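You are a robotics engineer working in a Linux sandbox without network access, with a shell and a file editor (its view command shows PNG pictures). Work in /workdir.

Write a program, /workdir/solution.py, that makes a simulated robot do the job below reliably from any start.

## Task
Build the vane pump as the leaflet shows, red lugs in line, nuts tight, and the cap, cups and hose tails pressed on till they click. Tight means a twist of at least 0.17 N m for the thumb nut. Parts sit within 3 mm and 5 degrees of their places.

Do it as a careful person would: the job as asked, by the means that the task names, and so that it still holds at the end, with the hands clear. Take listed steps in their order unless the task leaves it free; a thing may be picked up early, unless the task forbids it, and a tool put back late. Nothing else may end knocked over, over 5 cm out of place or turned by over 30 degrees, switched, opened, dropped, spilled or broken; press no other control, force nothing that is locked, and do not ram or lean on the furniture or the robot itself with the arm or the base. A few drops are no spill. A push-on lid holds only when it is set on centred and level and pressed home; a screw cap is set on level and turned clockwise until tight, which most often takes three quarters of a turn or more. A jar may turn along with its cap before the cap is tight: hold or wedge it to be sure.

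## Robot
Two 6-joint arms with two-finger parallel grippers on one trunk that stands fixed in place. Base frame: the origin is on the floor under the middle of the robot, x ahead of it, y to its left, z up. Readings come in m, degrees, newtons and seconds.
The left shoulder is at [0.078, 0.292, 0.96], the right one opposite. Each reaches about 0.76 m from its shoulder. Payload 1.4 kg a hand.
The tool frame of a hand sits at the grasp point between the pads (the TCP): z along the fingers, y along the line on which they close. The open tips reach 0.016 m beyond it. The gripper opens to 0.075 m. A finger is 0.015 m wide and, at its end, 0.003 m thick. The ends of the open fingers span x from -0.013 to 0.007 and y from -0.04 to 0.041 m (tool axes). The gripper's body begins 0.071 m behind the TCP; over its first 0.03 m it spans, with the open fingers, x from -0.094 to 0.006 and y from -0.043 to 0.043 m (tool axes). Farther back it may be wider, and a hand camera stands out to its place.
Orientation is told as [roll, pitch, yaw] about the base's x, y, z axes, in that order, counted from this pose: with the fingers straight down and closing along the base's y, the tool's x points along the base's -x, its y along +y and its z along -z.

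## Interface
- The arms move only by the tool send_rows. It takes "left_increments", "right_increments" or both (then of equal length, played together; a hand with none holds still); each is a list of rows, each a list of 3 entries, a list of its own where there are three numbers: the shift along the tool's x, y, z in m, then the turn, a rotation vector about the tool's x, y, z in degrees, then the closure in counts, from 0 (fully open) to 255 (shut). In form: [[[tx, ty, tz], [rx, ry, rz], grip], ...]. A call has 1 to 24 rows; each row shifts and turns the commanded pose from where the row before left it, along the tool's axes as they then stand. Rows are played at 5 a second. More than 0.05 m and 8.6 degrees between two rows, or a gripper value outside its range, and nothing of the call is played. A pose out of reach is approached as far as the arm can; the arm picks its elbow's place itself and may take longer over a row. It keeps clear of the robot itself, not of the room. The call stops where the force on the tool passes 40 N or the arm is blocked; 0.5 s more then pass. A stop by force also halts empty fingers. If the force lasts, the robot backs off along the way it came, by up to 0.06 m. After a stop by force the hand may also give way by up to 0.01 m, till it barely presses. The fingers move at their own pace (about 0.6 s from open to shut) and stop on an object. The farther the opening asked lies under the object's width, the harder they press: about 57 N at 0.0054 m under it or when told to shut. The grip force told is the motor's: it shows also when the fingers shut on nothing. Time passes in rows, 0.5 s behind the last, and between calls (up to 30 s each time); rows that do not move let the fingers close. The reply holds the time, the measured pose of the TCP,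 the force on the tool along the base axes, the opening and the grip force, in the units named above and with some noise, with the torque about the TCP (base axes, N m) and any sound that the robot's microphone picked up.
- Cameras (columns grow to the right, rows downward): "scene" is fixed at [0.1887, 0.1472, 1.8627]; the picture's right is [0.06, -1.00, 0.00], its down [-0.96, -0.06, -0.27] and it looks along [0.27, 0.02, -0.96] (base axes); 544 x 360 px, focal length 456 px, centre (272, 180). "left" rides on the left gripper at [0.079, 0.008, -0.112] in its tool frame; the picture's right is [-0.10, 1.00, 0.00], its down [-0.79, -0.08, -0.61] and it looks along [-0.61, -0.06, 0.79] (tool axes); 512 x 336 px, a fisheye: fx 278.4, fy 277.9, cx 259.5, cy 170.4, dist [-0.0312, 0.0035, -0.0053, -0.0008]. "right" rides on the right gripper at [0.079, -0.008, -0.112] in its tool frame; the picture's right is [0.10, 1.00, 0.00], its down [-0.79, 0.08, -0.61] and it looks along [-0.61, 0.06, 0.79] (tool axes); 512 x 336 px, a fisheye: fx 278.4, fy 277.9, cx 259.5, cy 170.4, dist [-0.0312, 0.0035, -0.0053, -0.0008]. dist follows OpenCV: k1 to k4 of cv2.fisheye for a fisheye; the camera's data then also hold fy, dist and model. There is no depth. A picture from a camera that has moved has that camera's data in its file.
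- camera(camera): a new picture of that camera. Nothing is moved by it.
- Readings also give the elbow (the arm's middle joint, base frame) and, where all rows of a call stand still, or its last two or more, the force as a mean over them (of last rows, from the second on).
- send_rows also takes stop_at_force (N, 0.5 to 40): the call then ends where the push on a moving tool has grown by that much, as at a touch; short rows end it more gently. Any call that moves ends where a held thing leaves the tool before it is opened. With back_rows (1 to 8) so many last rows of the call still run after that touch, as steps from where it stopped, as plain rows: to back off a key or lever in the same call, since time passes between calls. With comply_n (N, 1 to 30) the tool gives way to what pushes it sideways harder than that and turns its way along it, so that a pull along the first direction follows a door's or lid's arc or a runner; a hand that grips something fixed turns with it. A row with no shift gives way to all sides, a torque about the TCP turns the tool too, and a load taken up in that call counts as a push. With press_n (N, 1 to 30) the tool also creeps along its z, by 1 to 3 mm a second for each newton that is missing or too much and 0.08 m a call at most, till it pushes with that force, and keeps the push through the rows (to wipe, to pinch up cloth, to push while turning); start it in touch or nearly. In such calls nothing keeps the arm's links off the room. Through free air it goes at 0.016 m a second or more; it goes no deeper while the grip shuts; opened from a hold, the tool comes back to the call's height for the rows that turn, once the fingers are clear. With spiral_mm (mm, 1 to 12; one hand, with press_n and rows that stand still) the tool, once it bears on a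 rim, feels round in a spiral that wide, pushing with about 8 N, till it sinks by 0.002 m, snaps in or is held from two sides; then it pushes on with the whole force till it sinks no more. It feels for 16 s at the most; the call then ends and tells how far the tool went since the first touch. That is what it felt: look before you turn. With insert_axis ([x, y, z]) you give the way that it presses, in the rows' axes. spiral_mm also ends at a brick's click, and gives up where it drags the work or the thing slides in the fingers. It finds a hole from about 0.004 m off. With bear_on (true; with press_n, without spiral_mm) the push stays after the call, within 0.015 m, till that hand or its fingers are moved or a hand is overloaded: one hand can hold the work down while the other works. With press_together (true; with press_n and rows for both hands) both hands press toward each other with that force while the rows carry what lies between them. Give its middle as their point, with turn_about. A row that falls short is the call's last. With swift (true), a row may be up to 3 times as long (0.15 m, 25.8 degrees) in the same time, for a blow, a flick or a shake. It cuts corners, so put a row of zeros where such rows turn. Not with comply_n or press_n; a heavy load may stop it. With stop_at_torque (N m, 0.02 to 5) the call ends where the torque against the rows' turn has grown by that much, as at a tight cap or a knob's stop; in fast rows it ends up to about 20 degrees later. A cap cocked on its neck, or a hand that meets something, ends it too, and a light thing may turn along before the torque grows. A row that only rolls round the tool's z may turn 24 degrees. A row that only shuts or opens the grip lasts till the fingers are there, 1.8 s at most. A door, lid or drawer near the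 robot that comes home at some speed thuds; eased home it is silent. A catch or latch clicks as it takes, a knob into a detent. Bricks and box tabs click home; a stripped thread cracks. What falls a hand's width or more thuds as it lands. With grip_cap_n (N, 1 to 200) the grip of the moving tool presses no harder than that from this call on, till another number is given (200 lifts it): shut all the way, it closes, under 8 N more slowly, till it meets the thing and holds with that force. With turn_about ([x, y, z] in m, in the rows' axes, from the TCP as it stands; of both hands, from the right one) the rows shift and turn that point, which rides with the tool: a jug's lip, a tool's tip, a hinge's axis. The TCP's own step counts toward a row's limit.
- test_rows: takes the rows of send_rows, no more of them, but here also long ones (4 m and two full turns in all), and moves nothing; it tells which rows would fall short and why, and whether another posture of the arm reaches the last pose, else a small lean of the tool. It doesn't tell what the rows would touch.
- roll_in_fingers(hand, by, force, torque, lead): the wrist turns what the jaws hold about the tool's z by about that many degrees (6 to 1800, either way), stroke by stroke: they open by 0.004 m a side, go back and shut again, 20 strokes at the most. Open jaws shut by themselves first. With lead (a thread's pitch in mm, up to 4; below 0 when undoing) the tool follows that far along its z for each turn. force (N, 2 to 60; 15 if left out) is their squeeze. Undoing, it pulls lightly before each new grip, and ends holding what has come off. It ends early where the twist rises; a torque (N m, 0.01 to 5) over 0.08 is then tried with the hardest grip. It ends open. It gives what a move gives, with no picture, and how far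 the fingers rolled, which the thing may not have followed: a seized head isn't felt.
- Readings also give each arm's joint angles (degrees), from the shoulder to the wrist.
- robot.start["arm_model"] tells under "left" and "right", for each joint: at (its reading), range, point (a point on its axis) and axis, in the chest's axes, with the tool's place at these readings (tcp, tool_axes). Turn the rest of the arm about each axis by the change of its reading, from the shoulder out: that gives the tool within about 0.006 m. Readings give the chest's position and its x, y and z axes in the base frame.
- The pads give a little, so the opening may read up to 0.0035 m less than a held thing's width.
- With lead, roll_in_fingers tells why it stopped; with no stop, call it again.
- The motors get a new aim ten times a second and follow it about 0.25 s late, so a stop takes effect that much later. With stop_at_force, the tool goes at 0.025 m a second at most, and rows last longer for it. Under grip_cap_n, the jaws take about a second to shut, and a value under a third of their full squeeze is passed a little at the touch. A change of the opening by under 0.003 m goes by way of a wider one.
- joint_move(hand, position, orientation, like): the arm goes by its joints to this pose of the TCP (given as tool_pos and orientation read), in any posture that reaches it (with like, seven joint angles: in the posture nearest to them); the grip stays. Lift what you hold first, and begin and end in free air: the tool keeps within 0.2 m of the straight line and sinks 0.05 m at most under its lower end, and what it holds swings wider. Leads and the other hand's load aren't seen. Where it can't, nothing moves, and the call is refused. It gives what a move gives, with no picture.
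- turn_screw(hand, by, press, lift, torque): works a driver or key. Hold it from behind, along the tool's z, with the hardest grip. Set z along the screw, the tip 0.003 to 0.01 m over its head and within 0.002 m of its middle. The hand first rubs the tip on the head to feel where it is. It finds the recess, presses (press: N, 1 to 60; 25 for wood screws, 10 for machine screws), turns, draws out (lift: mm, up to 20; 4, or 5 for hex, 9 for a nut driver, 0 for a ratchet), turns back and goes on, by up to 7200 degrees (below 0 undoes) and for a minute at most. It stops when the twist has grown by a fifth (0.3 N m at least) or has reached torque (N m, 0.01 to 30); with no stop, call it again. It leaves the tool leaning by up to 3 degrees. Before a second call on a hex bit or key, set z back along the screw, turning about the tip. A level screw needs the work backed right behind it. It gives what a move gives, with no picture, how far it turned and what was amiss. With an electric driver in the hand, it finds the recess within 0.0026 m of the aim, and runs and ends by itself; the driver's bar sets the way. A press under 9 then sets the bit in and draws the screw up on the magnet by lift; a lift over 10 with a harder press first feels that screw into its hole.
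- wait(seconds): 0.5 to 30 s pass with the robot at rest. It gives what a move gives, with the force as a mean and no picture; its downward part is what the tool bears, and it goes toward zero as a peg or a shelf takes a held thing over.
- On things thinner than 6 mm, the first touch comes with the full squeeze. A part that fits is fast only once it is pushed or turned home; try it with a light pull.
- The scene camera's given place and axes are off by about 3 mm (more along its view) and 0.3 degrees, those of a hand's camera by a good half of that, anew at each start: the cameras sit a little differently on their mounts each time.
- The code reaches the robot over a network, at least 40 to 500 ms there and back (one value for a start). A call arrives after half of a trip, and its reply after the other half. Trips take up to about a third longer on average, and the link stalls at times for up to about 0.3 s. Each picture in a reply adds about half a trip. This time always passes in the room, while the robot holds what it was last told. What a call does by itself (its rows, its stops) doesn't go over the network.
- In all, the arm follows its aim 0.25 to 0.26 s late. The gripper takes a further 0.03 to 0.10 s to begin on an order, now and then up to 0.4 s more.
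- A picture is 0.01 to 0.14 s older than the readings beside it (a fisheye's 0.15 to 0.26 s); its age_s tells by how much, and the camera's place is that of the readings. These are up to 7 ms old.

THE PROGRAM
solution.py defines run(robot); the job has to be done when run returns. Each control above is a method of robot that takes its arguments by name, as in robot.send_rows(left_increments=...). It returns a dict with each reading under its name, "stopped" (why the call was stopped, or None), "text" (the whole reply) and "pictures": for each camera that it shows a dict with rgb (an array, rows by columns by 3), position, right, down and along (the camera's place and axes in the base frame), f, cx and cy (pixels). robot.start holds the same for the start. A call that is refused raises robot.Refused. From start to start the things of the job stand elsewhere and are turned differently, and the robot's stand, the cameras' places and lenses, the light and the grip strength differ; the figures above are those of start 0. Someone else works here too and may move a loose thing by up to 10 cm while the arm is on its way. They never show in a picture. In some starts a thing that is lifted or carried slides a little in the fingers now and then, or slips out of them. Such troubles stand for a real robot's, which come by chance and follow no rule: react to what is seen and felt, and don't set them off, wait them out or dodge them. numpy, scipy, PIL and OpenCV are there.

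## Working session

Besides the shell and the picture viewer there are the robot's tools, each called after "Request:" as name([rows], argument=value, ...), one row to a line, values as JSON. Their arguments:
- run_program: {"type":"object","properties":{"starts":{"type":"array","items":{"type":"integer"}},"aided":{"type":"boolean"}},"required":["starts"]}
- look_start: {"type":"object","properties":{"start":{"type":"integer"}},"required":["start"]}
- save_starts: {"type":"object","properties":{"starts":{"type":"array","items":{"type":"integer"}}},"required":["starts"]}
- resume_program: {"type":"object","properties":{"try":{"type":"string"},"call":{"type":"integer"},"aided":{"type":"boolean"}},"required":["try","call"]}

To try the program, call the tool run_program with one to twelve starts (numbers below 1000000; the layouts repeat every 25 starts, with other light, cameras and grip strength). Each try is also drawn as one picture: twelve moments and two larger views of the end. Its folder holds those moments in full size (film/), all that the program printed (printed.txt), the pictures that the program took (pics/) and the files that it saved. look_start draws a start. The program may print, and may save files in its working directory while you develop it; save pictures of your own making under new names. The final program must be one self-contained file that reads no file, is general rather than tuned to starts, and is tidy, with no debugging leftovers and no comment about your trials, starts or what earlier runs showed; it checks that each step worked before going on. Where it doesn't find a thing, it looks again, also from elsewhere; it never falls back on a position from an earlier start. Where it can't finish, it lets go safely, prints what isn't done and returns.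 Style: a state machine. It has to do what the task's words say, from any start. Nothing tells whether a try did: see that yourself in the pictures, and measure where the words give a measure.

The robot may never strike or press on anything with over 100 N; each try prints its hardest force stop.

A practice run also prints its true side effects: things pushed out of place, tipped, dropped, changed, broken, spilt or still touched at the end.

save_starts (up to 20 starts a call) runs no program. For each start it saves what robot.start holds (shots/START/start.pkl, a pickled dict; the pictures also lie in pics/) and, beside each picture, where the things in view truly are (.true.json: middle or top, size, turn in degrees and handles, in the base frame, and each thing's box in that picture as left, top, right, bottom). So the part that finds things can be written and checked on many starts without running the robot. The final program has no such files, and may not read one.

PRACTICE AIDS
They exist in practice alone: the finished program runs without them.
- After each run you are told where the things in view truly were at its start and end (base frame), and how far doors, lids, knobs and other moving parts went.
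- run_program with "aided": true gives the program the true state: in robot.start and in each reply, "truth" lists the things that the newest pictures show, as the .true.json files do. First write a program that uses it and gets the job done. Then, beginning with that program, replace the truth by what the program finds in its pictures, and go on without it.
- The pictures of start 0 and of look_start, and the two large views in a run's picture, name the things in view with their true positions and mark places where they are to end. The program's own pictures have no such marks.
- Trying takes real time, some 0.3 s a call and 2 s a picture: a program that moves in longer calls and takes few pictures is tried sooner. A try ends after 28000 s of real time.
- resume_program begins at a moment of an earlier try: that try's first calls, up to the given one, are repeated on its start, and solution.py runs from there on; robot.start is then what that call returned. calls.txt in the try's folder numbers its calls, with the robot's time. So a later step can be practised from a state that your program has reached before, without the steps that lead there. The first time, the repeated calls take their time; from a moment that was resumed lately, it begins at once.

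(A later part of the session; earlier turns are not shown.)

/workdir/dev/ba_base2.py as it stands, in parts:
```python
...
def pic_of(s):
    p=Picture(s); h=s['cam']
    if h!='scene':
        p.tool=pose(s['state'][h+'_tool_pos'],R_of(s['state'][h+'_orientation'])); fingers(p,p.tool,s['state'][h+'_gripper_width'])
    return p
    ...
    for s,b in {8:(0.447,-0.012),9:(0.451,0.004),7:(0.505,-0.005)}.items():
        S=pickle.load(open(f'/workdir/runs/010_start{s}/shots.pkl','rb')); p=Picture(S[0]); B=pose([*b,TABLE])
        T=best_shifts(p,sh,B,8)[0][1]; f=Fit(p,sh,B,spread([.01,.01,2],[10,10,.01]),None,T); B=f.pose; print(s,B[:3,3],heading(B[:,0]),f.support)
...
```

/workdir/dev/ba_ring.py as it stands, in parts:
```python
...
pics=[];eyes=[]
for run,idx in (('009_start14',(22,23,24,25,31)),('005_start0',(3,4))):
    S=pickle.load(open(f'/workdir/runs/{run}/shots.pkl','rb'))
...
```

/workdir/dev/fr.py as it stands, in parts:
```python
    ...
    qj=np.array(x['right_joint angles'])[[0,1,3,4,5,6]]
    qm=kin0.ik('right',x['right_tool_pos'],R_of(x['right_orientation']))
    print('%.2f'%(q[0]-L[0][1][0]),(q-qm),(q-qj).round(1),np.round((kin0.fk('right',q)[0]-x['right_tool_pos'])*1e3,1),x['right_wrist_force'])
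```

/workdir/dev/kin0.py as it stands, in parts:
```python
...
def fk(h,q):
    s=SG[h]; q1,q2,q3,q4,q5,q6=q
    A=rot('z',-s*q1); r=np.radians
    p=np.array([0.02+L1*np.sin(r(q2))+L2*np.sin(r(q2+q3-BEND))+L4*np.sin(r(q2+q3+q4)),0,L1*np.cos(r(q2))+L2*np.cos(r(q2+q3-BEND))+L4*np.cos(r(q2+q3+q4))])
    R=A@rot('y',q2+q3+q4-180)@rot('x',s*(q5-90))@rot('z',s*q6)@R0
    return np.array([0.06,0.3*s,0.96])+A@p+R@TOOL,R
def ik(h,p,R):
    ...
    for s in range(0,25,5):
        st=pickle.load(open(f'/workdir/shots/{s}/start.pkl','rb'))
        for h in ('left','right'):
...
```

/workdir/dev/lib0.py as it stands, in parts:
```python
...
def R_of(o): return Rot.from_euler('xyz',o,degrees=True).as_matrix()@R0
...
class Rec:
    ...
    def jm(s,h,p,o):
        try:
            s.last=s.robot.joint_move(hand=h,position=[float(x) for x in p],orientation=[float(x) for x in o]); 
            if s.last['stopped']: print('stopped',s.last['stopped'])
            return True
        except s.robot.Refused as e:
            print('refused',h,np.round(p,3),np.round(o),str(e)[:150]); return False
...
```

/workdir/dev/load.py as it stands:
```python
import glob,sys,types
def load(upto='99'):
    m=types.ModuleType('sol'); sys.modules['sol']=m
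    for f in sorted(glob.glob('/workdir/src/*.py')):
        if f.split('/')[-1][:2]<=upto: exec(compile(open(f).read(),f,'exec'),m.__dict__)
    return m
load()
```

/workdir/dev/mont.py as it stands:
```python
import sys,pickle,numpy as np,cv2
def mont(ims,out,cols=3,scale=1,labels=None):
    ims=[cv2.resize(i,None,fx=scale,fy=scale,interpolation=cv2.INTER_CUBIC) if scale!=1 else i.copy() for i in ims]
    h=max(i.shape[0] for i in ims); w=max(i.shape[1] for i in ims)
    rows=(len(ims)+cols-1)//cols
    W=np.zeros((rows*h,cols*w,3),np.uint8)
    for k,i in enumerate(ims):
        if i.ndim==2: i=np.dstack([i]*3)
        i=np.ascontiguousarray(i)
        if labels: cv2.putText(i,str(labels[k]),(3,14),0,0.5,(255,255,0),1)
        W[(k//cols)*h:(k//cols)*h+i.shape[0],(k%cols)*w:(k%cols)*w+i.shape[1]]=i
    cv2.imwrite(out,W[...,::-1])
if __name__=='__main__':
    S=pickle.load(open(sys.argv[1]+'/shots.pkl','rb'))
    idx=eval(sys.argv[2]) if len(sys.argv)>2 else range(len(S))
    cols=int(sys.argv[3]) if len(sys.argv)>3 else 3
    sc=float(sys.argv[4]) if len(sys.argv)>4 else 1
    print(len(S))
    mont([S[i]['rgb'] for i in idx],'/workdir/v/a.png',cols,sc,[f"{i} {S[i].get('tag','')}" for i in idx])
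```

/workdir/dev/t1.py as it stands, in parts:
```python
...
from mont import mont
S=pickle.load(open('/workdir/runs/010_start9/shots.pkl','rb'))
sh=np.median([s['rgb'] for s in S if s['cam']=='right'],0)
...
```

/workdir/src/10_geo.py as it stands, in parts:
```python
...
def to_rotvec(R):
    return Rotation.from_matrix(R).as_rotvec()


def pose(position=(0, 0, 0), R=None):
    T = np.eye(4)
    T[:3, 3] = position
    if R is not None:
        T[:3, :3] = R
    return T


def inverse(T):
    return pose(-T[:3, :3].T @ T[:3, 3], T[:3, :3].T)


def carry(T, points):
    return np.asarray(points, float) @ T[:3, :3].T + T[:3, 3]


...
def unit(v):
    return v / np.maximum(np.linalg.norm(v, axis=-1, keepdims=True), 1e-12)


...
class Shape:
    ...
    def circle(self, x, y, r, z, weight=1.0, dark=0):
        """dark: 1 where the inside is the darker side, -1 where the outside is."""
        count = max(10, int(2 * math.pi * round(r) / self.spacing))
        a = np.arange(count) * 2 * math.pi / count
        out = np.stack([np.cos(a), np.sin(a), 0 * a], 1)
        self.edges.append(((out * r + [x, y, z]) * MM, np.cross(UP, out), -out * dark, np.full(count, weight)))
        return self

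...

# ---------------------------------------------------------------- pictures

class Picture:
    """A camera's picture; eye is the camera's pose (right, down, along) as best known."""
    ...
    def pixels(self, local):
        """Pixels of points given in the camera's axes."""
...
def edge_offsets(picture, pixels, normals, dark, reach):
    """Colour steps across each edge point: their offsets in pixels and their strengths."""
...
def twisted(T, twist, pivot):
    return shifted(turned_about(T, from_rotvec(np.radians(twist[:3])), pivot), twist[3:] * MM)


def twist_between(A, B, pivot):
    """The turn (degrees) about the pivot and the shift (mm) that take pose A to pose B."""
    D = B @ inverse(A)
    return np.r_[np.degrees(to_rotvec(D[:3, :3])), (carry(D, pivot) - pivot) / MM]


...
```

View /workdir/v/a.png

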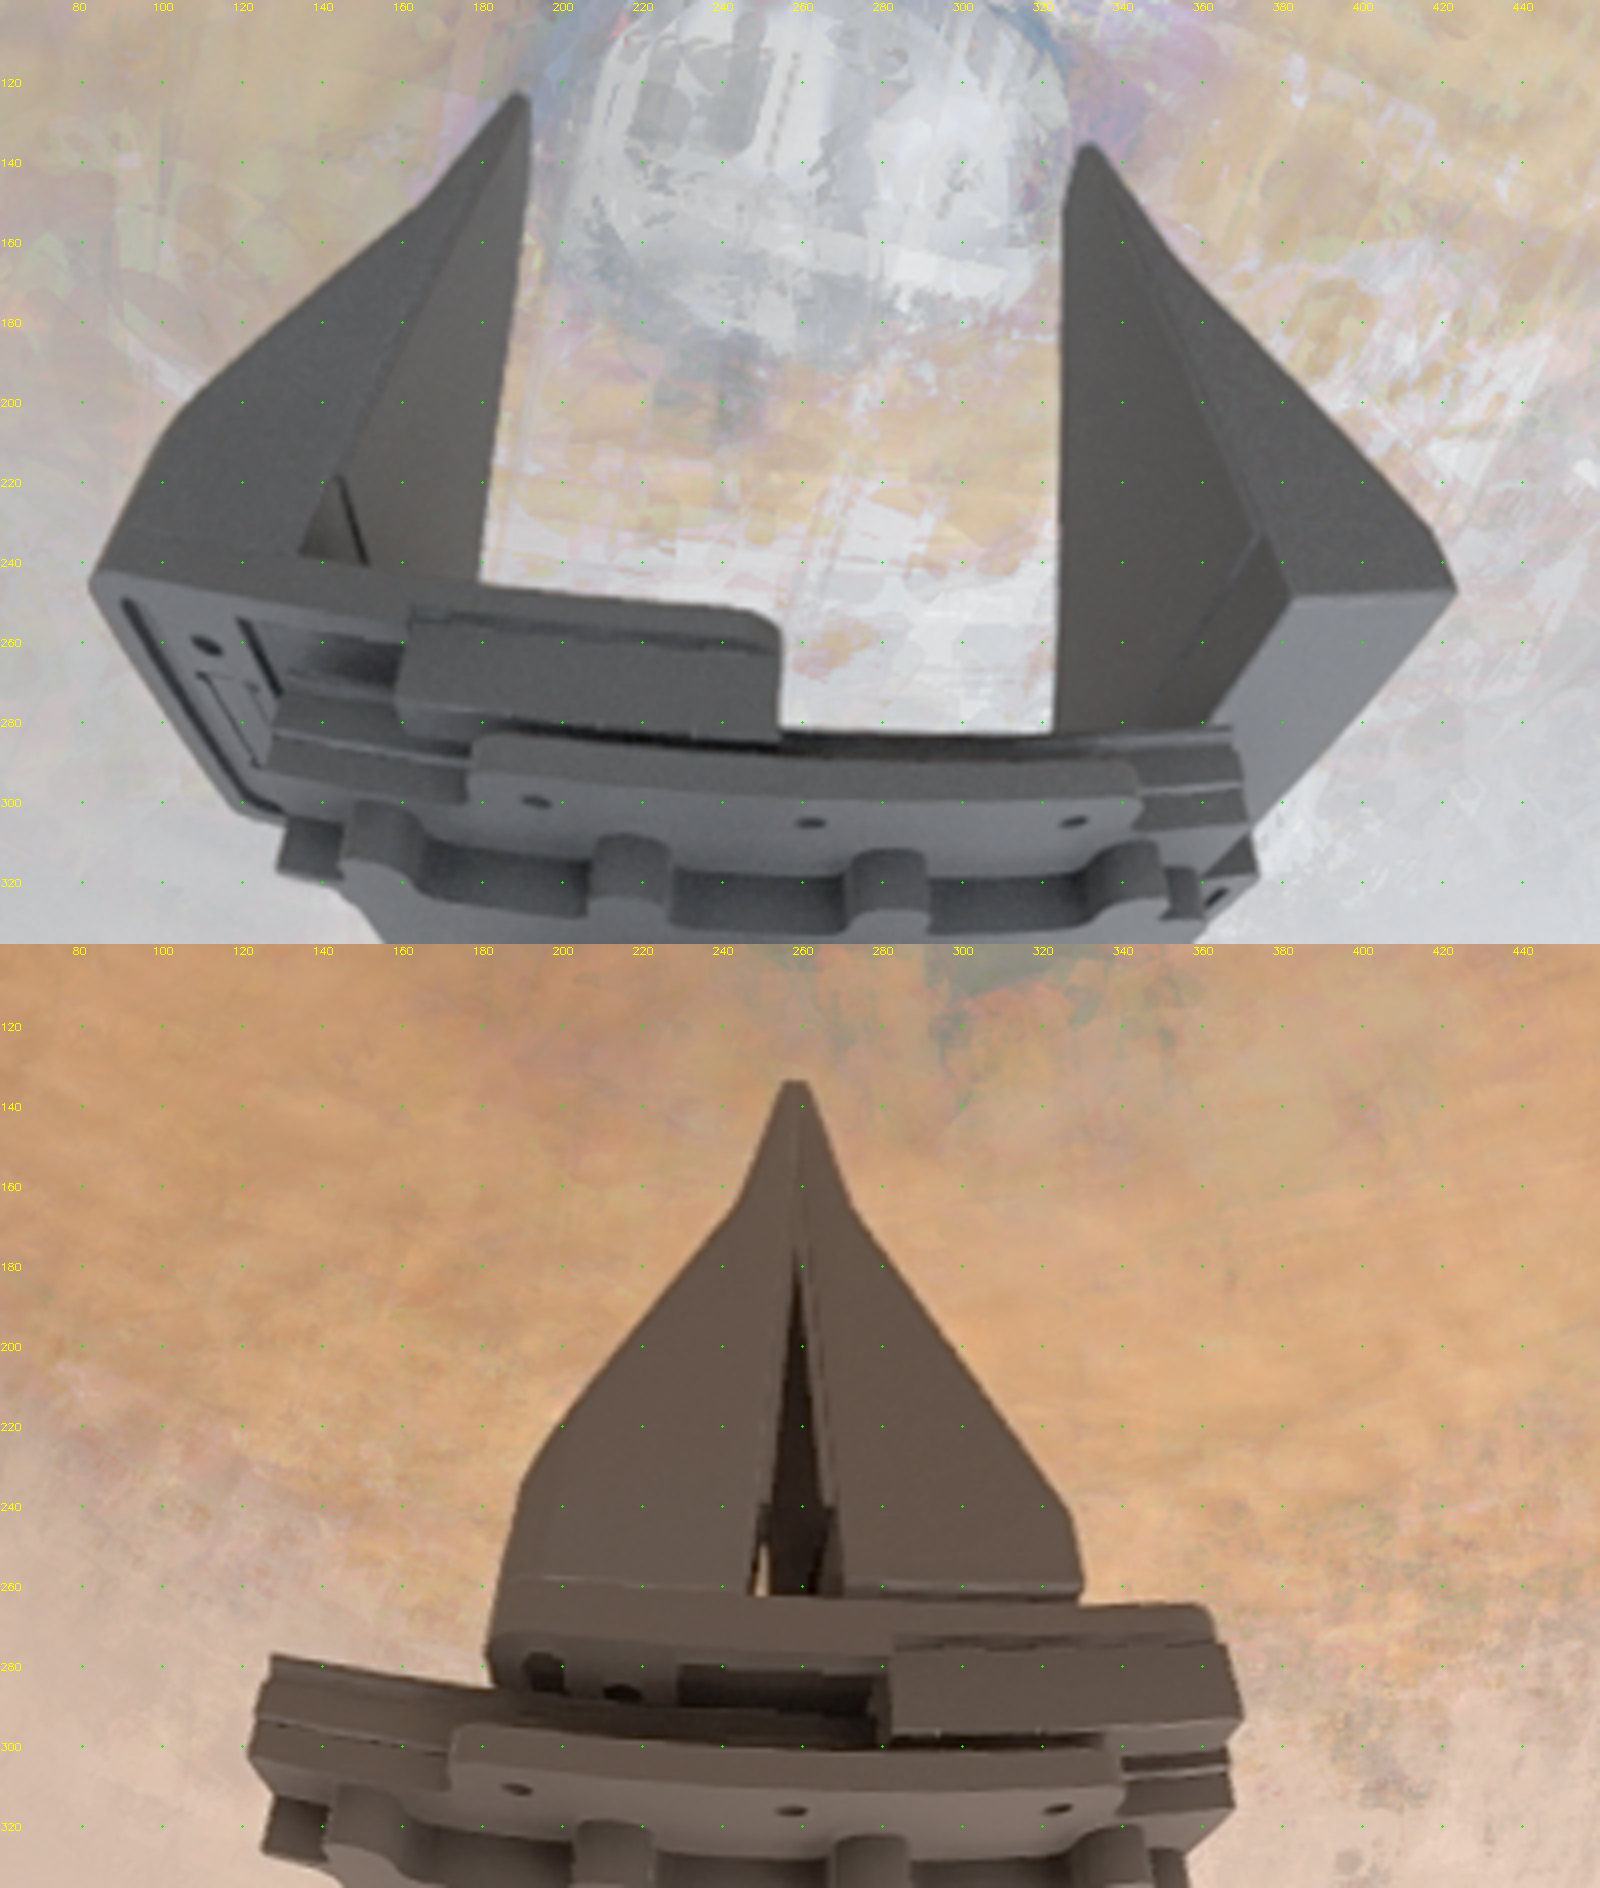

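```bash
cd /workdir/dev; cat > fing.py <<'E'
import load; from sol import *
import pickle; from lib0 import R_of
from scipy.optimize import least_squares
from mont import mont
np.set_printoptions(linewidth=220,suppress=True,precision=2)
# nominal mount
MOUNT={}
for h in ('left','right'):
    L=[]
    for s in (7,8,9):
        for x in pickle.load(open(f'/workdir/runs/010_start{s}/shots.pkl','rb')):
            if x['cam']==h:
                M=inverse(pose(x['state'][h+'_tool_pos'],R_of(x['state'][h+'_orientation'])))@Picture(x).eye
                L.append(np.r_[M[:3,3]*1e3,Rotation.from_matrix(M[:3,:3]).as_euler('xyz',degrees=True)])
    m=np.median(L,0); print(h,m,np.std(L,0)); MOUNT[h]=pose(m[:3]*MM,Rotation.from_euler('xyz',m[3:],degrees=True).as_matrix())
obs=[]  # (camera id, picture, opening)
for s in range(25):
    st=pickle.load(open(f'/workdir/shots/{s}/start.pkl','rb'))
    for h in ('left','right'): obs.append(((s,h),Picture(st['pictures'][h]),st[h+'_gripper_width']*1e3))
for s,r in ((7,'010_start7'),(8,'010_start8'),(9,'010_start9'),(14,'009_start14')):
    S=pickle.load(open(f'/workdir/runs/{r}/shots.pkl','rb'))
    for h in ('left','right'):
        L=[x for x in S if x['cam']==h and x['state'][h+'_gripper_width']<.002]
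        x=dict(L[0]); x['rgb']=np.median([l['rgb'] for l in L],0).astype(np.uint8); obs.append(((s,h),Picture(x),L[0]['state'][h+'_gripper_width']*1e3))
cams=sorted(set(o[0] for o in obs))
def verts(g,w,s):
    V=np.array(g).reshape(-1,3).copy(); V[:,1]=s*(V[:,1]+w/2); return V*MM
# outer: tip,kink,shoulder,base ; inner far: a,b ; tip inner
g0=np.array([[2,2.5,16],[5,6.5,-5],[6,24,-42],[6,25,-50],[-13,0,10],[-45,0,-45]],float)
segs=[(0,1),(1,2),(4,5)]
def pix(g,m,o):
    cam,p,w=o; I=inverse(MOUNT[cam[1]]@twisted(np.eye(4),m,np.zeros(3))); return [p.pixels(carry(I,verts(g,w,s))) for s in (1,-1)],I
if __name__=='__main__':
    o5=[o for o in obs if o[0]==(5,'right')][0]; o9=[o for o in obs if o[0]==(9,'right') and o[2]<5][0]
    U5=np.array([[(333,136),(352,163),(418,232),(424,247),(325,152),(323,280)],[(187,123),(163,152),(103,203),(82,245),(192,140),(179,245)]])
    U9=np.array([[(261,134),(273,167),(327,242),(331,260)],[(255,134),(244,165),(190,233),(185,259)]])
    def res(x):
        a=np.array(pix(x[:18],x[18:24],o5)[0])-U5; b=np.array(pix(x[:18],x[24:30],o9)[0])[:,:4]-U9; a[0,3]*=0.05; a[:,5,1]*=0.02
        return np.r_[a.ravel(),b.ravel(),(x[:18]-g0.ravel())/10,x[[13,16]]*10,x[18:30]/np.tile([.2]*3+[1.5]*3,2)]
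    r=least_squares(res,np.r_[g0.ravel(),np.zeros(12)]); print(r.x[:18].reshape(-1,3),r.x[18:],np.abs(r.fun[:40]).max())
    g=r.x[:18].copy(); M={c:np.zeros(6) for c in cams}
    t=np.linspace(.12,.88,12)[:,None]
    def pts(g,m,o):
        cam,p,w=o; I=inverse(MOUNT[cam[1]]@twisted(np.eye(4),m,np.zeros(3))); U=[];N=[]
        for s in (1,-1):
            V=verts(g,w,s)
            for a,b in segs[:3 if w>20 else 2]:
                P=V[a]+t*(V[b]-V[a]); u=p.pixels(carry(I,P)); n=unit(p.pixels(carry(I,P+(V[b]-V[a])*1e-3))-u)[:,::-1]*[1,-1]
                n=n*np.sign(n[:,:1])*s*(1 if a<4 else -1); U.append(u); N.append(n)
            e=V[0].copy(); e[1]=s*(w/2+1.2)*MM; U.append(np.tile(p.pixels(carry(I,e)),(3,1))); N.append(np.tile([0,-1.],(3,1)))
        return np.concatenate(U),np.concatenate(N)
    for reach in (9,9,6,4,3,2,2,2):
        n=18+6*len(cams); H=np.zeros((n,n)); b=np.zeros(n); rm=[]
        for o in obs:
            m=M[o[0]]; u,nn=pts(g,m,o); off,st=edge_offsets(o[1],u,nn,-np.ones(len(u)),reach)
            k=(st*np.exp(-(off/reach)**2)).argmax(1); i=np.arange(len(k)); e=off[i,k]; w=np.clip(st[i,k]/.1,0,1)/(1+(e/(reach*.3))**2)
            J=[((pts(g+d[:18],m+d[18:],o)[0]-u)*nn).sum(1)/1e-3 for d in np.eye(24)*1e-3]; J=np.array(J).T
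            j=18+6*cams.index(o[0]); idx=np.r_[0:18,j:j+6]; H[np.ix_(idx,idx)]+=J.T@(J*w[:,None])/.25; b[idx]+=J.T@(w*e)/.25; rm.append(np.sqrt((w*e*e).sum()/w.sum()))
        P=np.r_[np.full(18,1/4.),np.tile([1/.2**2]*3+[1/1.5**2]*3,len(cams))]; P[[13,16]]=1e4
        x=np.r_[g-r.x[:18],np.concatenate([M[c] for c in cams])]
        d=np.linalg.solve(H+np.diag(P),b-P*x); g+=d[:18]
        for j,c in enumerate(cams): M[c]=M[c]+d[18+6*j:][:6]
    print(g.reshape(-1,3),np.round(rm,2)); A=np.array(list(M.values())); print(A.mean(0),A.std(0),np.abs(A).max(0))
    pickle.dump((g,M),open('fing.pkl','wb'))
    ims=[]
    for o in obs[0:4]+obs[-3:-1]:
        im=cv2.resize(o[1].rgb,None,fx=2,fy=2)
        for u in pts(g,M[o[0]],o)[0]: cv2.circle(im,(int(u[0]*2+1),int(u[1]*2+1)),1,(0,255,0),-1)
        ims.append(im[200:,130:900])
    mont(ims,'/workdir/v/a.png',2)
E
python3 fing.py
```

```text
left [  78.86    7.82 -113.3   -37.78    0.03   95.57] [0.29 0.25 0.24 0.07 0.08 0.03]
right [  78.77   -7.82 -113.1   -37.76   -0.02   84.38] [0.35 0.3  0.21 0.07 0.08 0.03]
[[  5.52   1.82  15.6 ]
 [  3.98   7.03  -9.76]
 [  3.62  24.67 -50.81]
 [  3.8   24.59 -63.99]
 [ -6.1    0.    16.17]
 [-48.41  -0.   -41.21]] [-0.1   0.1   0.19 -1.17  1.31  2.07  0.05  0.19  0.32  0.18 -1.61 -1.79] 8.368301452559706
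[[  7.53   1.7   11.27]
 [  7.9    6.2  -15.4 ]
 [  8.08  21.41 -52.13]
 [  3.8   24.59 -63.99]
 [ -6.43  -0.    16.38]
 [-45.76   0.   -42.97]] [0.16 0.21 0.21 0.23 0.25 0.21 0.21 0.19 0.19 0.2  0.17 0.17 0.17 0.19 0.18 0.18 0.16 0.18 0.21 0.21 0.2  0.18 0.21 0.17 0.18 0.19 0.17 0.19 0.22 0.22 0.2  0.15 0.19 0.19 0.23 0.16 0.19 0.19 0.17 0.18 0.19 0.19 0.18
 0.17 0.16 0.21 0.15 0.2  0.18 0.2  0.09 0.11 0.09 0.09 0.08 0.1  0.08 0.18]
[ 0.    0.03  0.02 -0.07  0.05  0.22] [0.07 0.08 0.09 0.79 0.82 1.99] [0.18 0.24 0.24 1.64 2.02 5.02]
```

View /workdir/v/a.png

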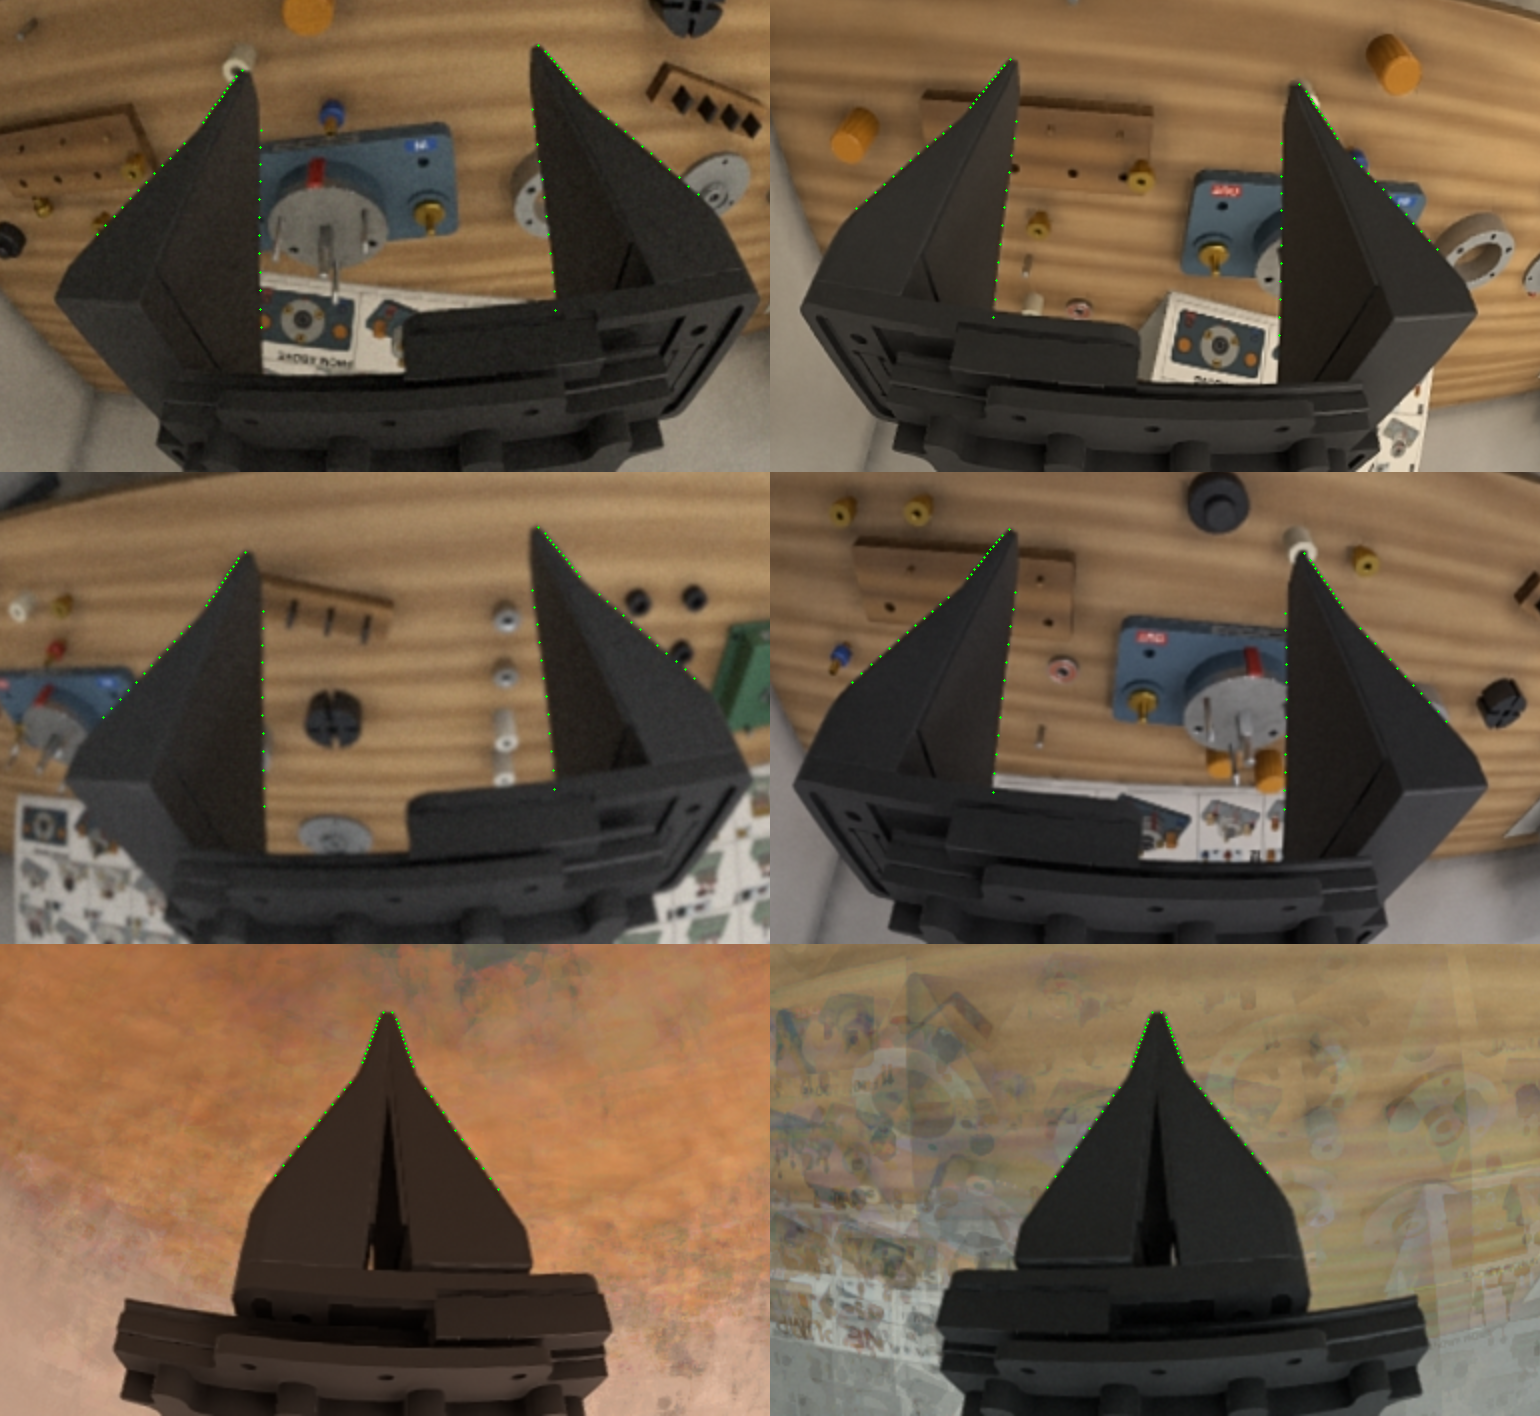

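```bash
cd /workdir; cat > solution.py <<'E'
import sys,os; sys.path.insert(0,'/workdir/dev')
from lib0 import *
import load; from sol import *
import kin0
np.set_printoptions(linewidth=220,suppress=True,precision=2)
def run(robot):
    r=Rec(robot); rng=np.random.default_rng(1); log=[]
    r.jm('left',[0.27,0.42,0.98],[0,0,0]); h='right'
    p,o=[0.45,-0.15,0.92],[0,-25,20]
    r.jm(h,p,o); A=pose(p,R_of(o)); q0=kin0.ik(h,A[:3,3],A[:3,:3]); q=q0.copy()
    def go(qs,tag):
        nonlocal A
        rows=[]
        for qq in qs:
            B=pose(*kin0.fk(h,qq)); D=inverse(A)@B; rows.append([D[:3,3].tolist(),np.degrees(to_rotvec(D[:3,:3])).tolist(),255]); A=B
        x=robot.send_rows(right_increments=rows)
        log.append((tag,qs[-1].copy(),{k:v for k,v in x.items() if k.startswith(h) or k in('time','stopped')}))
        return x
    d=np.array([.3,.85,-.55,.45,.4,.3])
    for tag,pat in (('fast',[-4,-4,0,0]),('slow',[-4,-4,-3,-2,-1,-.5,0,0]),('small',[-2.5,-2.5,0,0]),('dither',[2,-2,1.7,-1.5,1.3,-1.1,.9,-.7,.5,0]),('dither2',[2,2,-1.6,-1.6,1.2,1.2,-.9,-.9,.6,.6,0])):
        for k in range(8):
            q=q0+rng.normal(0,.15,6); go([q+a*d for a in pat],tag)
    pickle.dump(log,open('log.pkl','wb'))
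    def show(t,x): print(t,x['time'],x['stopped'],x['right_tool_pos'],x['right_orientation'],x['right_wrist_force'],x['right_wrist_torque'],[l for l in x['text'].split('\n') if not l.startswith(('left','right','time','chest'))])
    Z=lambda dz,n=1:[[[0,0,dz],[0,0,0],255]]*n
    r.jm(h,[0.40,-0.33,0.86],[0,0,0]); show('jm',r.last)
    show('down',robot.send_rows(right_increments=Z(.02,4)))
    show('touch',robot.send_rows(right_increments=Z(.003,16),stop_at_force=4))
    show('zero',robot.send_rows(right_increments=Z(0,3)))
    show('up20',robot.send_rows(right_increments=Z(-.01,2)))
    show('down10',robot.send_rows(right_increments=Z(.005,2)))
    show('press',robot.send_rows(right_increments=Z(0,12),press_n=8))
    show('zero',robot.send_rows(right_increments=Z(0,3)))
    show('press20',robot.send_rows(right_increments=Z(0,12),press_n=25))
    show('zero',robot.send_rows(right_increments=Z(0,3)))
    show('up20',robot.send_rows(right_increments=Z(-.01,2)))
    show('down10',robot.send_rows(right_increments=Z(.005,2)))
    show('spiral',robot.send_rows(right_increments=Z(0,4),press_n=8,spiral_mm=3))
    show('zero',robot.send_rows(right_increments=Z(0,3)))
    show('up20',robot.send_rows(right_increments=Z(-.01,2)))
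    for k in range(9): show('down5',robot.send_rows(right_increments=Z(.005,1)+Z(0,1)))
    show('up80',robot.send_rows(right_increments=Z(-.02,4)))
E
```

```text
(no output)
```

Request:
run_program(starts=[7], aided=true)

```text
start 7: the program ran to its end; ended at 146 s after 67 calls; force stops 0; side effects: none; picture: runs/012_start7/film.png
truly, at the start (base frame, m): slotted rotor middle [0.413, 0.169, 0.755], turned 88.0 degrees; cylinder ring middle [0.573, 0.182, 0.755], turned 89.0 degrees; end plate middle [0.517, 0.352, 0.75], turned 126.0 degrees; carbon vane middle [0.389, 0.35, 0.763], turned -22.0 degrees; carbon vane middle [0.377, 0.32, 0.763], turned -22.0 degrees; carbon vane middle [0.365, 0.291, 0.763], turned -22.0 degrees; carbon vane middle [0.353, 0.261, 0.763], turned -22.0 degrees; dowel pin middle [0.516, -0.278, 0.754], turned 31.0 degrees; ball bearing middle [0.613, -0.144, 0.744], turned 7.0 degrees; felt filter middle [0.355, -0.118, 0.753], turned -31.0 degrees; felt filter middle [0.657, -0.374, 0.753], turned -53.0 degrees; thumb nut middle [0.381, -0.033, 0.752], turned -33.0 degrees; thumb nut middle [0.354, 0.066, 0.752], turned 95.0 degrees; thumb nut middle [0.442, -0.211, 0.769], turned -167.0 degrees; red hose tail middle [0.401, -0.424, 0.761], turned 0.0 degrees; bearing cap middle [0.327, -0.259, 0.757], turned -105.0 degrees
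truly, at the end (base frame, m): slotted rotor middle [0.413, 0.169, 0.755], turned 88.0 degrees; cylinder ring middle [0.573, 0.182, 0.755], turned 89.0 degrees; end plate middle [0.517, 0.352, 0.75], turned 126.0 degrees; carbon vane middle [0.389, 0.35, 0.763], turned -22.0 degrees; carbon vane middle [0.377, 0.32, 0.763], turned -22.0 degrees; carbon vane middle [0.365, 0.291, 0.763], turned -22.0 degrees; carbon vane middle [0.353, 0.261, 0.763], turned -22.0 degrees; dowel pin middle [0.65, -0.142, 0.754], turned -161.0 degrees; dowel pin middle [0.516, -0.278, 0.754], turned 31.0 degrees; ball bearing middle [0.613, -0.144, 0.744], turned 7.0 degrees; felt filter middle [0.355, -0.118, 0.753], turned -31.0 degrees; felt filter middle [0.657, -0.374, 0.753], turned -53.0 degrees; thumb nut middle [0.381, -0.033, 0.752], turned -33.0 degrees; thumb nut middle [0.354, 0.066, 0.752], turned 95.0 degrees; thumb nut middle [0.443, -0.211, 0.769], turned -167.0 degrees; red hose tail middle [0.401, -0.424, 0.761], turned 0.0 degrees
, -0.03, 0.0] ["stopped in row 6 (right hand): the force on the tool changed by as much as was asked; the commanded pose now lies on the row's line, as far along as the tool got"]
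zero 100.2 None [0.4024, -0.3329, 0.7729] [-0.6, -0.6, 0.0] [0.1, -0.6, 0.8] [-0.01, -0.04, -0.05] []
up20 101.3 None [0.3972, -0.3325, 0.7874] [-0.6, 0.4, 0.0] [-1.0, -0.5, -1.6] [-0.04, -0.03, -0.03] []
down10 102.6 None [0.4036, -0.3332, 0.7862] [-0.7, -1.1, 0.0] [-1.4, -0.4, 0.9] [-0.01, 0.07, -0.03] []
press 105.8 None [0.4047, -0.3327, 0.7725] [-0.7, -1.1, 0.0] [-1.4, -0.2, 8.7] [0.05, -0.03, 0.04] []
zero 107.1 None [0.4047, -0.3327, 0.7725] [-0.7, -1.1, 0.0] [-1.1, -1.4, 8.9] [0.01, 0.02, 0.0] []
press20 110.3 None [0.4048, -0.3328, 0.7719] [-0.7, -0.8, 0.0] [-4.7, 0.5, 25.3] [0.02, -0.1, 0.04] []
zero 111.7 None [0.4049, -0.3328, 0.7719] [-0.7, -0.8, 0.0] [-4.6, 0.2, 24.1] [0.04, -0.05, 0.03] []
up20 113.0 None [0.405, -0.333, 0.7724] [-0.7, -0.8, 0.0] [-1.3, 0.4, 14.4] [0.0, 0.04, -0.03] []
down10 114.1 None [0.405, -0.3327, 0.7722] [-0.7, -0.8, 0.1] [-2.1, 0.0, 17.7] [0.07, -0.04, 0.03] []
spiral 131.1 None [0.4053, -0.3324, 0.7724] [-1.1, -1.4, -0.8] [-2.9, -0.3, 9.2] [0.05, -0.02, 0.0] ['the right tool went since the first touch: [0.0003, 0.0, 0.0002]']
zero 132.5 None [0.4053, -0.3324, 0.7724] [-1.1, -1.5, -0.8] [-2.9, -0.3, 9.6] [0.02, -0.05, 0.02] []
up20 133.7 None [0.4014, -0.3312, 0.7736] [-1.0, -0.5, -0.5] [0.4, -0.7, -0.9] [-0.01, 0.0, -0.02] []
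down5 134.8 None [0.4026, -0.3314, 0.7731] [-1.0, -0.8, -0.5] [0.4, -0.4, 0.0] [0.0, 0.01, -0.01] []
down5 136.0 None [0.4034, -0.3311, 0.7725] [-1.0, -0.9, -0.5] [-1.6, 0.1, 3.9] [0.01, 0.01, -0.03] []
down5 137.2 None [0.4033, -0.3311, 0.7724] [-1.0, -0.9, -0.5] [-0.1, -1.8, 5.3] [0.04, 0.03, -0.02] []
down5 138.5 None [0.4034, -0.3311, 0.7723] [-1.0, -0.9, -0.4] [-1.2, -0.8, 9.2] [0.05, -0.01, 0.02] []
down5 139.7 None [0.4034, -0.3311, 0.7721] [-1.0, -0.9, -0.4] [-3.8, -0.3, 12.7] [-0.01, -0.07, -0.02] []
down5 140.8 None [0.4035, -0.3312, 0.772] [-1.1, -0.9, -0.4] [-3.6, -0.4, 14.4] [0.03, -0.04, 0.0] []
down5 142.0 None [0.4034, -0.3312, 0.772] [-1.1, -0.9, -0.4] [-4.3, -0.3, 17.0] [-0.01, -0.07, -0.04] []
down5 143.2 None [0.4035, -0.3312, 0.7719] [-1.1, -0.7, -0.4] [-4.3, 0.1, 21.1] [0.04, -0.07, -0.01] []
down5 144.4 None [0.4036, -0.3312, 0.7718] [-1.0, -0.6, -0.4] [-4.2, -0.1, 24.6] [0.05, -0.1, -0.03] []
up80 146.0 None [0.3976, -0.3303, 0.8049] [-1.0, 0.3, -0.4] [-3.4, -0.5, -0.5] [-0.01, -0.02, 0.01] []
```

```bash
cd /workdir/dev; cat > fr2.py <<'E'
import pickle,numpy as np,kin0,sys
from lib0 import R_of
np.set_printoptions(linewidth=220,suppress=True,precision=2)
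L=pickle.load(open(sys.argv[1]+'/log.pkl','rb'))
for t in dict.fromkeys(l[0] for l in L):
    E=np.array([np.r_[q-kin0.ik('right',x['right_tool_pos'],R_of(x['right_orientation'])),(kin0.fk('right',q)[0]-x['right_tool_pos'])*1e3] for tag,q,x in L if tag==t])
    print(t,E.mean(0),E.std(0))
E
python3 fr2.py ../runs/012_start7
```

```text
fast [ 0.15  0.61 -0.67  0.39  0.16  0.2   0.97  1.21 -1.05] [0.11 0.15 0.19 0.14 0.12 0.1  0.54 0.45 0.47]
slow [ 0.31  0.71 -0.51  0.19  0.51  0.37  0.87  1.47 -2.36] [0.13 0.17 0.14 0.11 0.2  0.13 0.31 0.55 0.69]
small [ 0.32  0.91 -0.66  0.22  0.31  0.33  1.09  2.25 -2.96] [0.07 0.12 0.16 0.15 0.16 0.14 0.45 0.48 0.34]
dither [ 0.12  0.09 -0.1  -0.21  0.02  0.    0.93  1.21  0.11] [0.05 0.1  0.14 0.11 0.06 0.07 0.47 0.51 0.39]
dither2 [ 0.09  0.22 -0.34 -0.11  0.1   0.14  1.71  1.2   0.44] [0.09 0.21 0.22 0.11 0.09 0.07 0.68 0.73 0.77]
```

```bash
cd /workdir/dev; cat > fr3.py <<'E'
import pickle,numpy as np,kin0,sys
import load; from sol import *
from lib0 import R_of
np.set_printoptions(linewidth=220,suppress=True,precision=2)
def J(q):
    T=pose(*kin0.fk('right',q)); return np.array([twist_between(T,pose(*kin0.fk('right',q+d*1e-3)),T[:3,3])/1e-3 for d in np.eye(6)])
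for run in ('011_start7','011_start9','012_start7'):
    L=pickle.load(open(f'../runs/{run}/log.pkl','rb')); D=[];Tq=[]
    for tag,q,x in L:
        qm=kin0.ik('right',x['right_tool_pos'],R_of(x['right_orientation'])); j=J(qm)
        Tq.append(-(j[:,:3]@x['right_wrist_torque']+j[:,3:]@x['right_wrist_force']*MM*57.3)); D.append(q-qm)
    D=np.array(D);Tq=np.array(Tq)
    k=(D*Tq).sum(0)/(D*D).sum(0); print(run,'Nm/deg',k,'Nm/rad',k*57.3,'resid deg',((Tq-k*D)/k).std(0),'lag',D.std(0))
E
python3 fr3.py; head -c 1200 ../runs/012_start7/printed.txt; python3 -c "
import pickle
s=pickle.load(open('/workdir/shots/3/start.pkl','rb'));print(s.keys());print(s['arm_model']['right']); print({k:v for k,v in s['pictures']['left'].items() if k!='rgb'})"
```

```text
011_start7 Nm/deg [ 0.2  -0.3   1.03 -0.84 -0.09  0.13] Nm/rad [ 11.47 -17.46  58.98 -48.15  -5.04   7.22] resid deg [0.96 0.8  0.51 0.46 1.03 0.35] lag [0.25 0.47 0.46 0.31 0.38 0.38]
011_start9 Nm/deg [ 0.22 -0.16  1.09 -1.04 -0.09  0.11] Nm/rad [ 12.8   -9.4   62.24 -59.58  -4.88   6.34] resid deg [0.84 1.62 0.51 0.4  1.11 0.43] lag [0.24 0.52 0.39 0.24 0.3  0.29]
012_start7 Nm/deg [ 0.22 -0.39  1.31 -1.31 -0.02  0.07] Nm/rad [ 12.53 -22.28  74.79 -74.94  -0.94   3.74] resid deg [0.86 0.79 0.44 0.29 4.76 0.53] lag [0.14 0.34 0.28 0.25 0.22 0.17]
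jm 95.2 None [0.4015, -0.3319, 0.8621] [-0.5, -0.5, -0.2] [1.4, -0.6, -0.2] [-0.04, 0.02, -0.02] []
down 96.8 None [0.4013, -0.3332, 0.7861] [-0.5, -0.6, -0.1] [-2.2, 0.1, 1.4] [-0.06, 0.01, -0.04] []
touch 98.8 stopped in row 6 (right hand): the force on the tool changed by as much as was asked; the commanded pose now lies on the row's line, as far along as the tool got [0.4024, -0.3329, 0.7729] [-0.6, -0.6, 0.0] [-0.2, -0.4, 0.3] [-0.01, -0.03, 0.0] ["stopped in row 6 (right hand): the force on the tool changed by as much as was asked; the commanded pose now lies on the row's line, as far along as the tool got"]
zero 100.2 None [0.4024, -0.3329, 0.7729] [-0.6, -0.6, 0.0] [0.1, -0.6, 0.8] [-0.01, -0.04, -0.05] []
up20 101.3 None [0.3972, -0.3325, 0.7874] [-0.6, 0.4, 0.0] [-1.0, -0.5, -1.6] [-0.04, -0.03, -0.03] []
down10 102.6 None [0.4036, -0.3332, 0.7862] [-0.7, -1.1, 0.0] [-1.4, -0.4, 0.9] [-0.01, 0.07, -0.03] []
press 105.8 None [0.4047, -0.3327, 0.7725] [-0.7, -1.1, 0.0] [-1.4, -0.2, 8.7] [0.05, -0.03, 0.04] []
zero 107.1 None [0.4047, -0.3327, 0.7725] [-0.7, -1.1, 0.0] [-1.1, -1.4, 8.9] [0.01, 0.02, 0.0] []
press20 110.3 None [0.4048, -0.3328, 0.7719] [-0.7, -0.8, 0.0] [-4.7dict_keys(['stopped', 'text', 'time', 'left_tool_pos', 'left_orientation', 'left_wrist_force', 'left_wrist_torque', 'left_gripper_width', 'left_grasp_force', 'left_joint angles', 'left_elbow', 'right_tool_pos', 'right_orientation', 'right_wrist_force', 'right_wrist_torque', 'right_gripper_width', 'right_grasp_force', 'right_joint angles', 'right_elbow', 'chest position', 'chest axes', 'pictures', 'arm_model'])
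{'at': [24.06, 3.82, 0.0, 94.37, 81.66, 89.6, 24.01], 'range': [[-148.0, 173.0], [-88.0, 118.0], [0.0, 0.0], [2.0, 175.0], [-88.0, 88.0], [2.0, 178.0], [-118.0, 118.0]], 'point': [[0.06, -0.3, -0.0409], [0.0783, -0.2918, 0.0], [0.0783, -0.2918, 0.0], [0.0943, -0.2847, 0.2634], [0.3235, -0.1823, 0.2879], [0.3598, -0.1661, 0.2141], [0.3237, -0.182, 0.1786]], 'axis': [[0.0, 0.0, 1.0], [-0.4078, 0.9131, 0.0], [0.0, 0.0, 0.0], [-0.4078, 0.9131, 0.0], [-0.4078, 0.9131, 0.0], [-0.9131, -0.4078, -0.0028], [-0.0003, 0.0076, -1.0]], 'slides': [False, False, False, False, False, False, False], 'tcp': [0.2797, -0.181, 0.0477], 'tool_axes': [[-1.0, -0.0009, 0.0003], [-0.0009, 1.0, 0.0076], [-0.0003, 0.0076, -1.0]]}
{'position': array([0.1901, 0.053 , 1.121 ]), 'right': array([0.1001, 0.995 , 0.0011]), 'down': array([ 0.7816, -0.0793,  0.6186]), 'along': array([ 0.6156, -0.0611, -0.7857]), 'f': 278.4, 'cx': 259.5, 'cy': 170.4, 'fy': 277.9, 'dist': array([-0.0312,  0.0035, -0.0053, -0.0008]), 'model': 'fisheye', 'age_s': 0.196}
```

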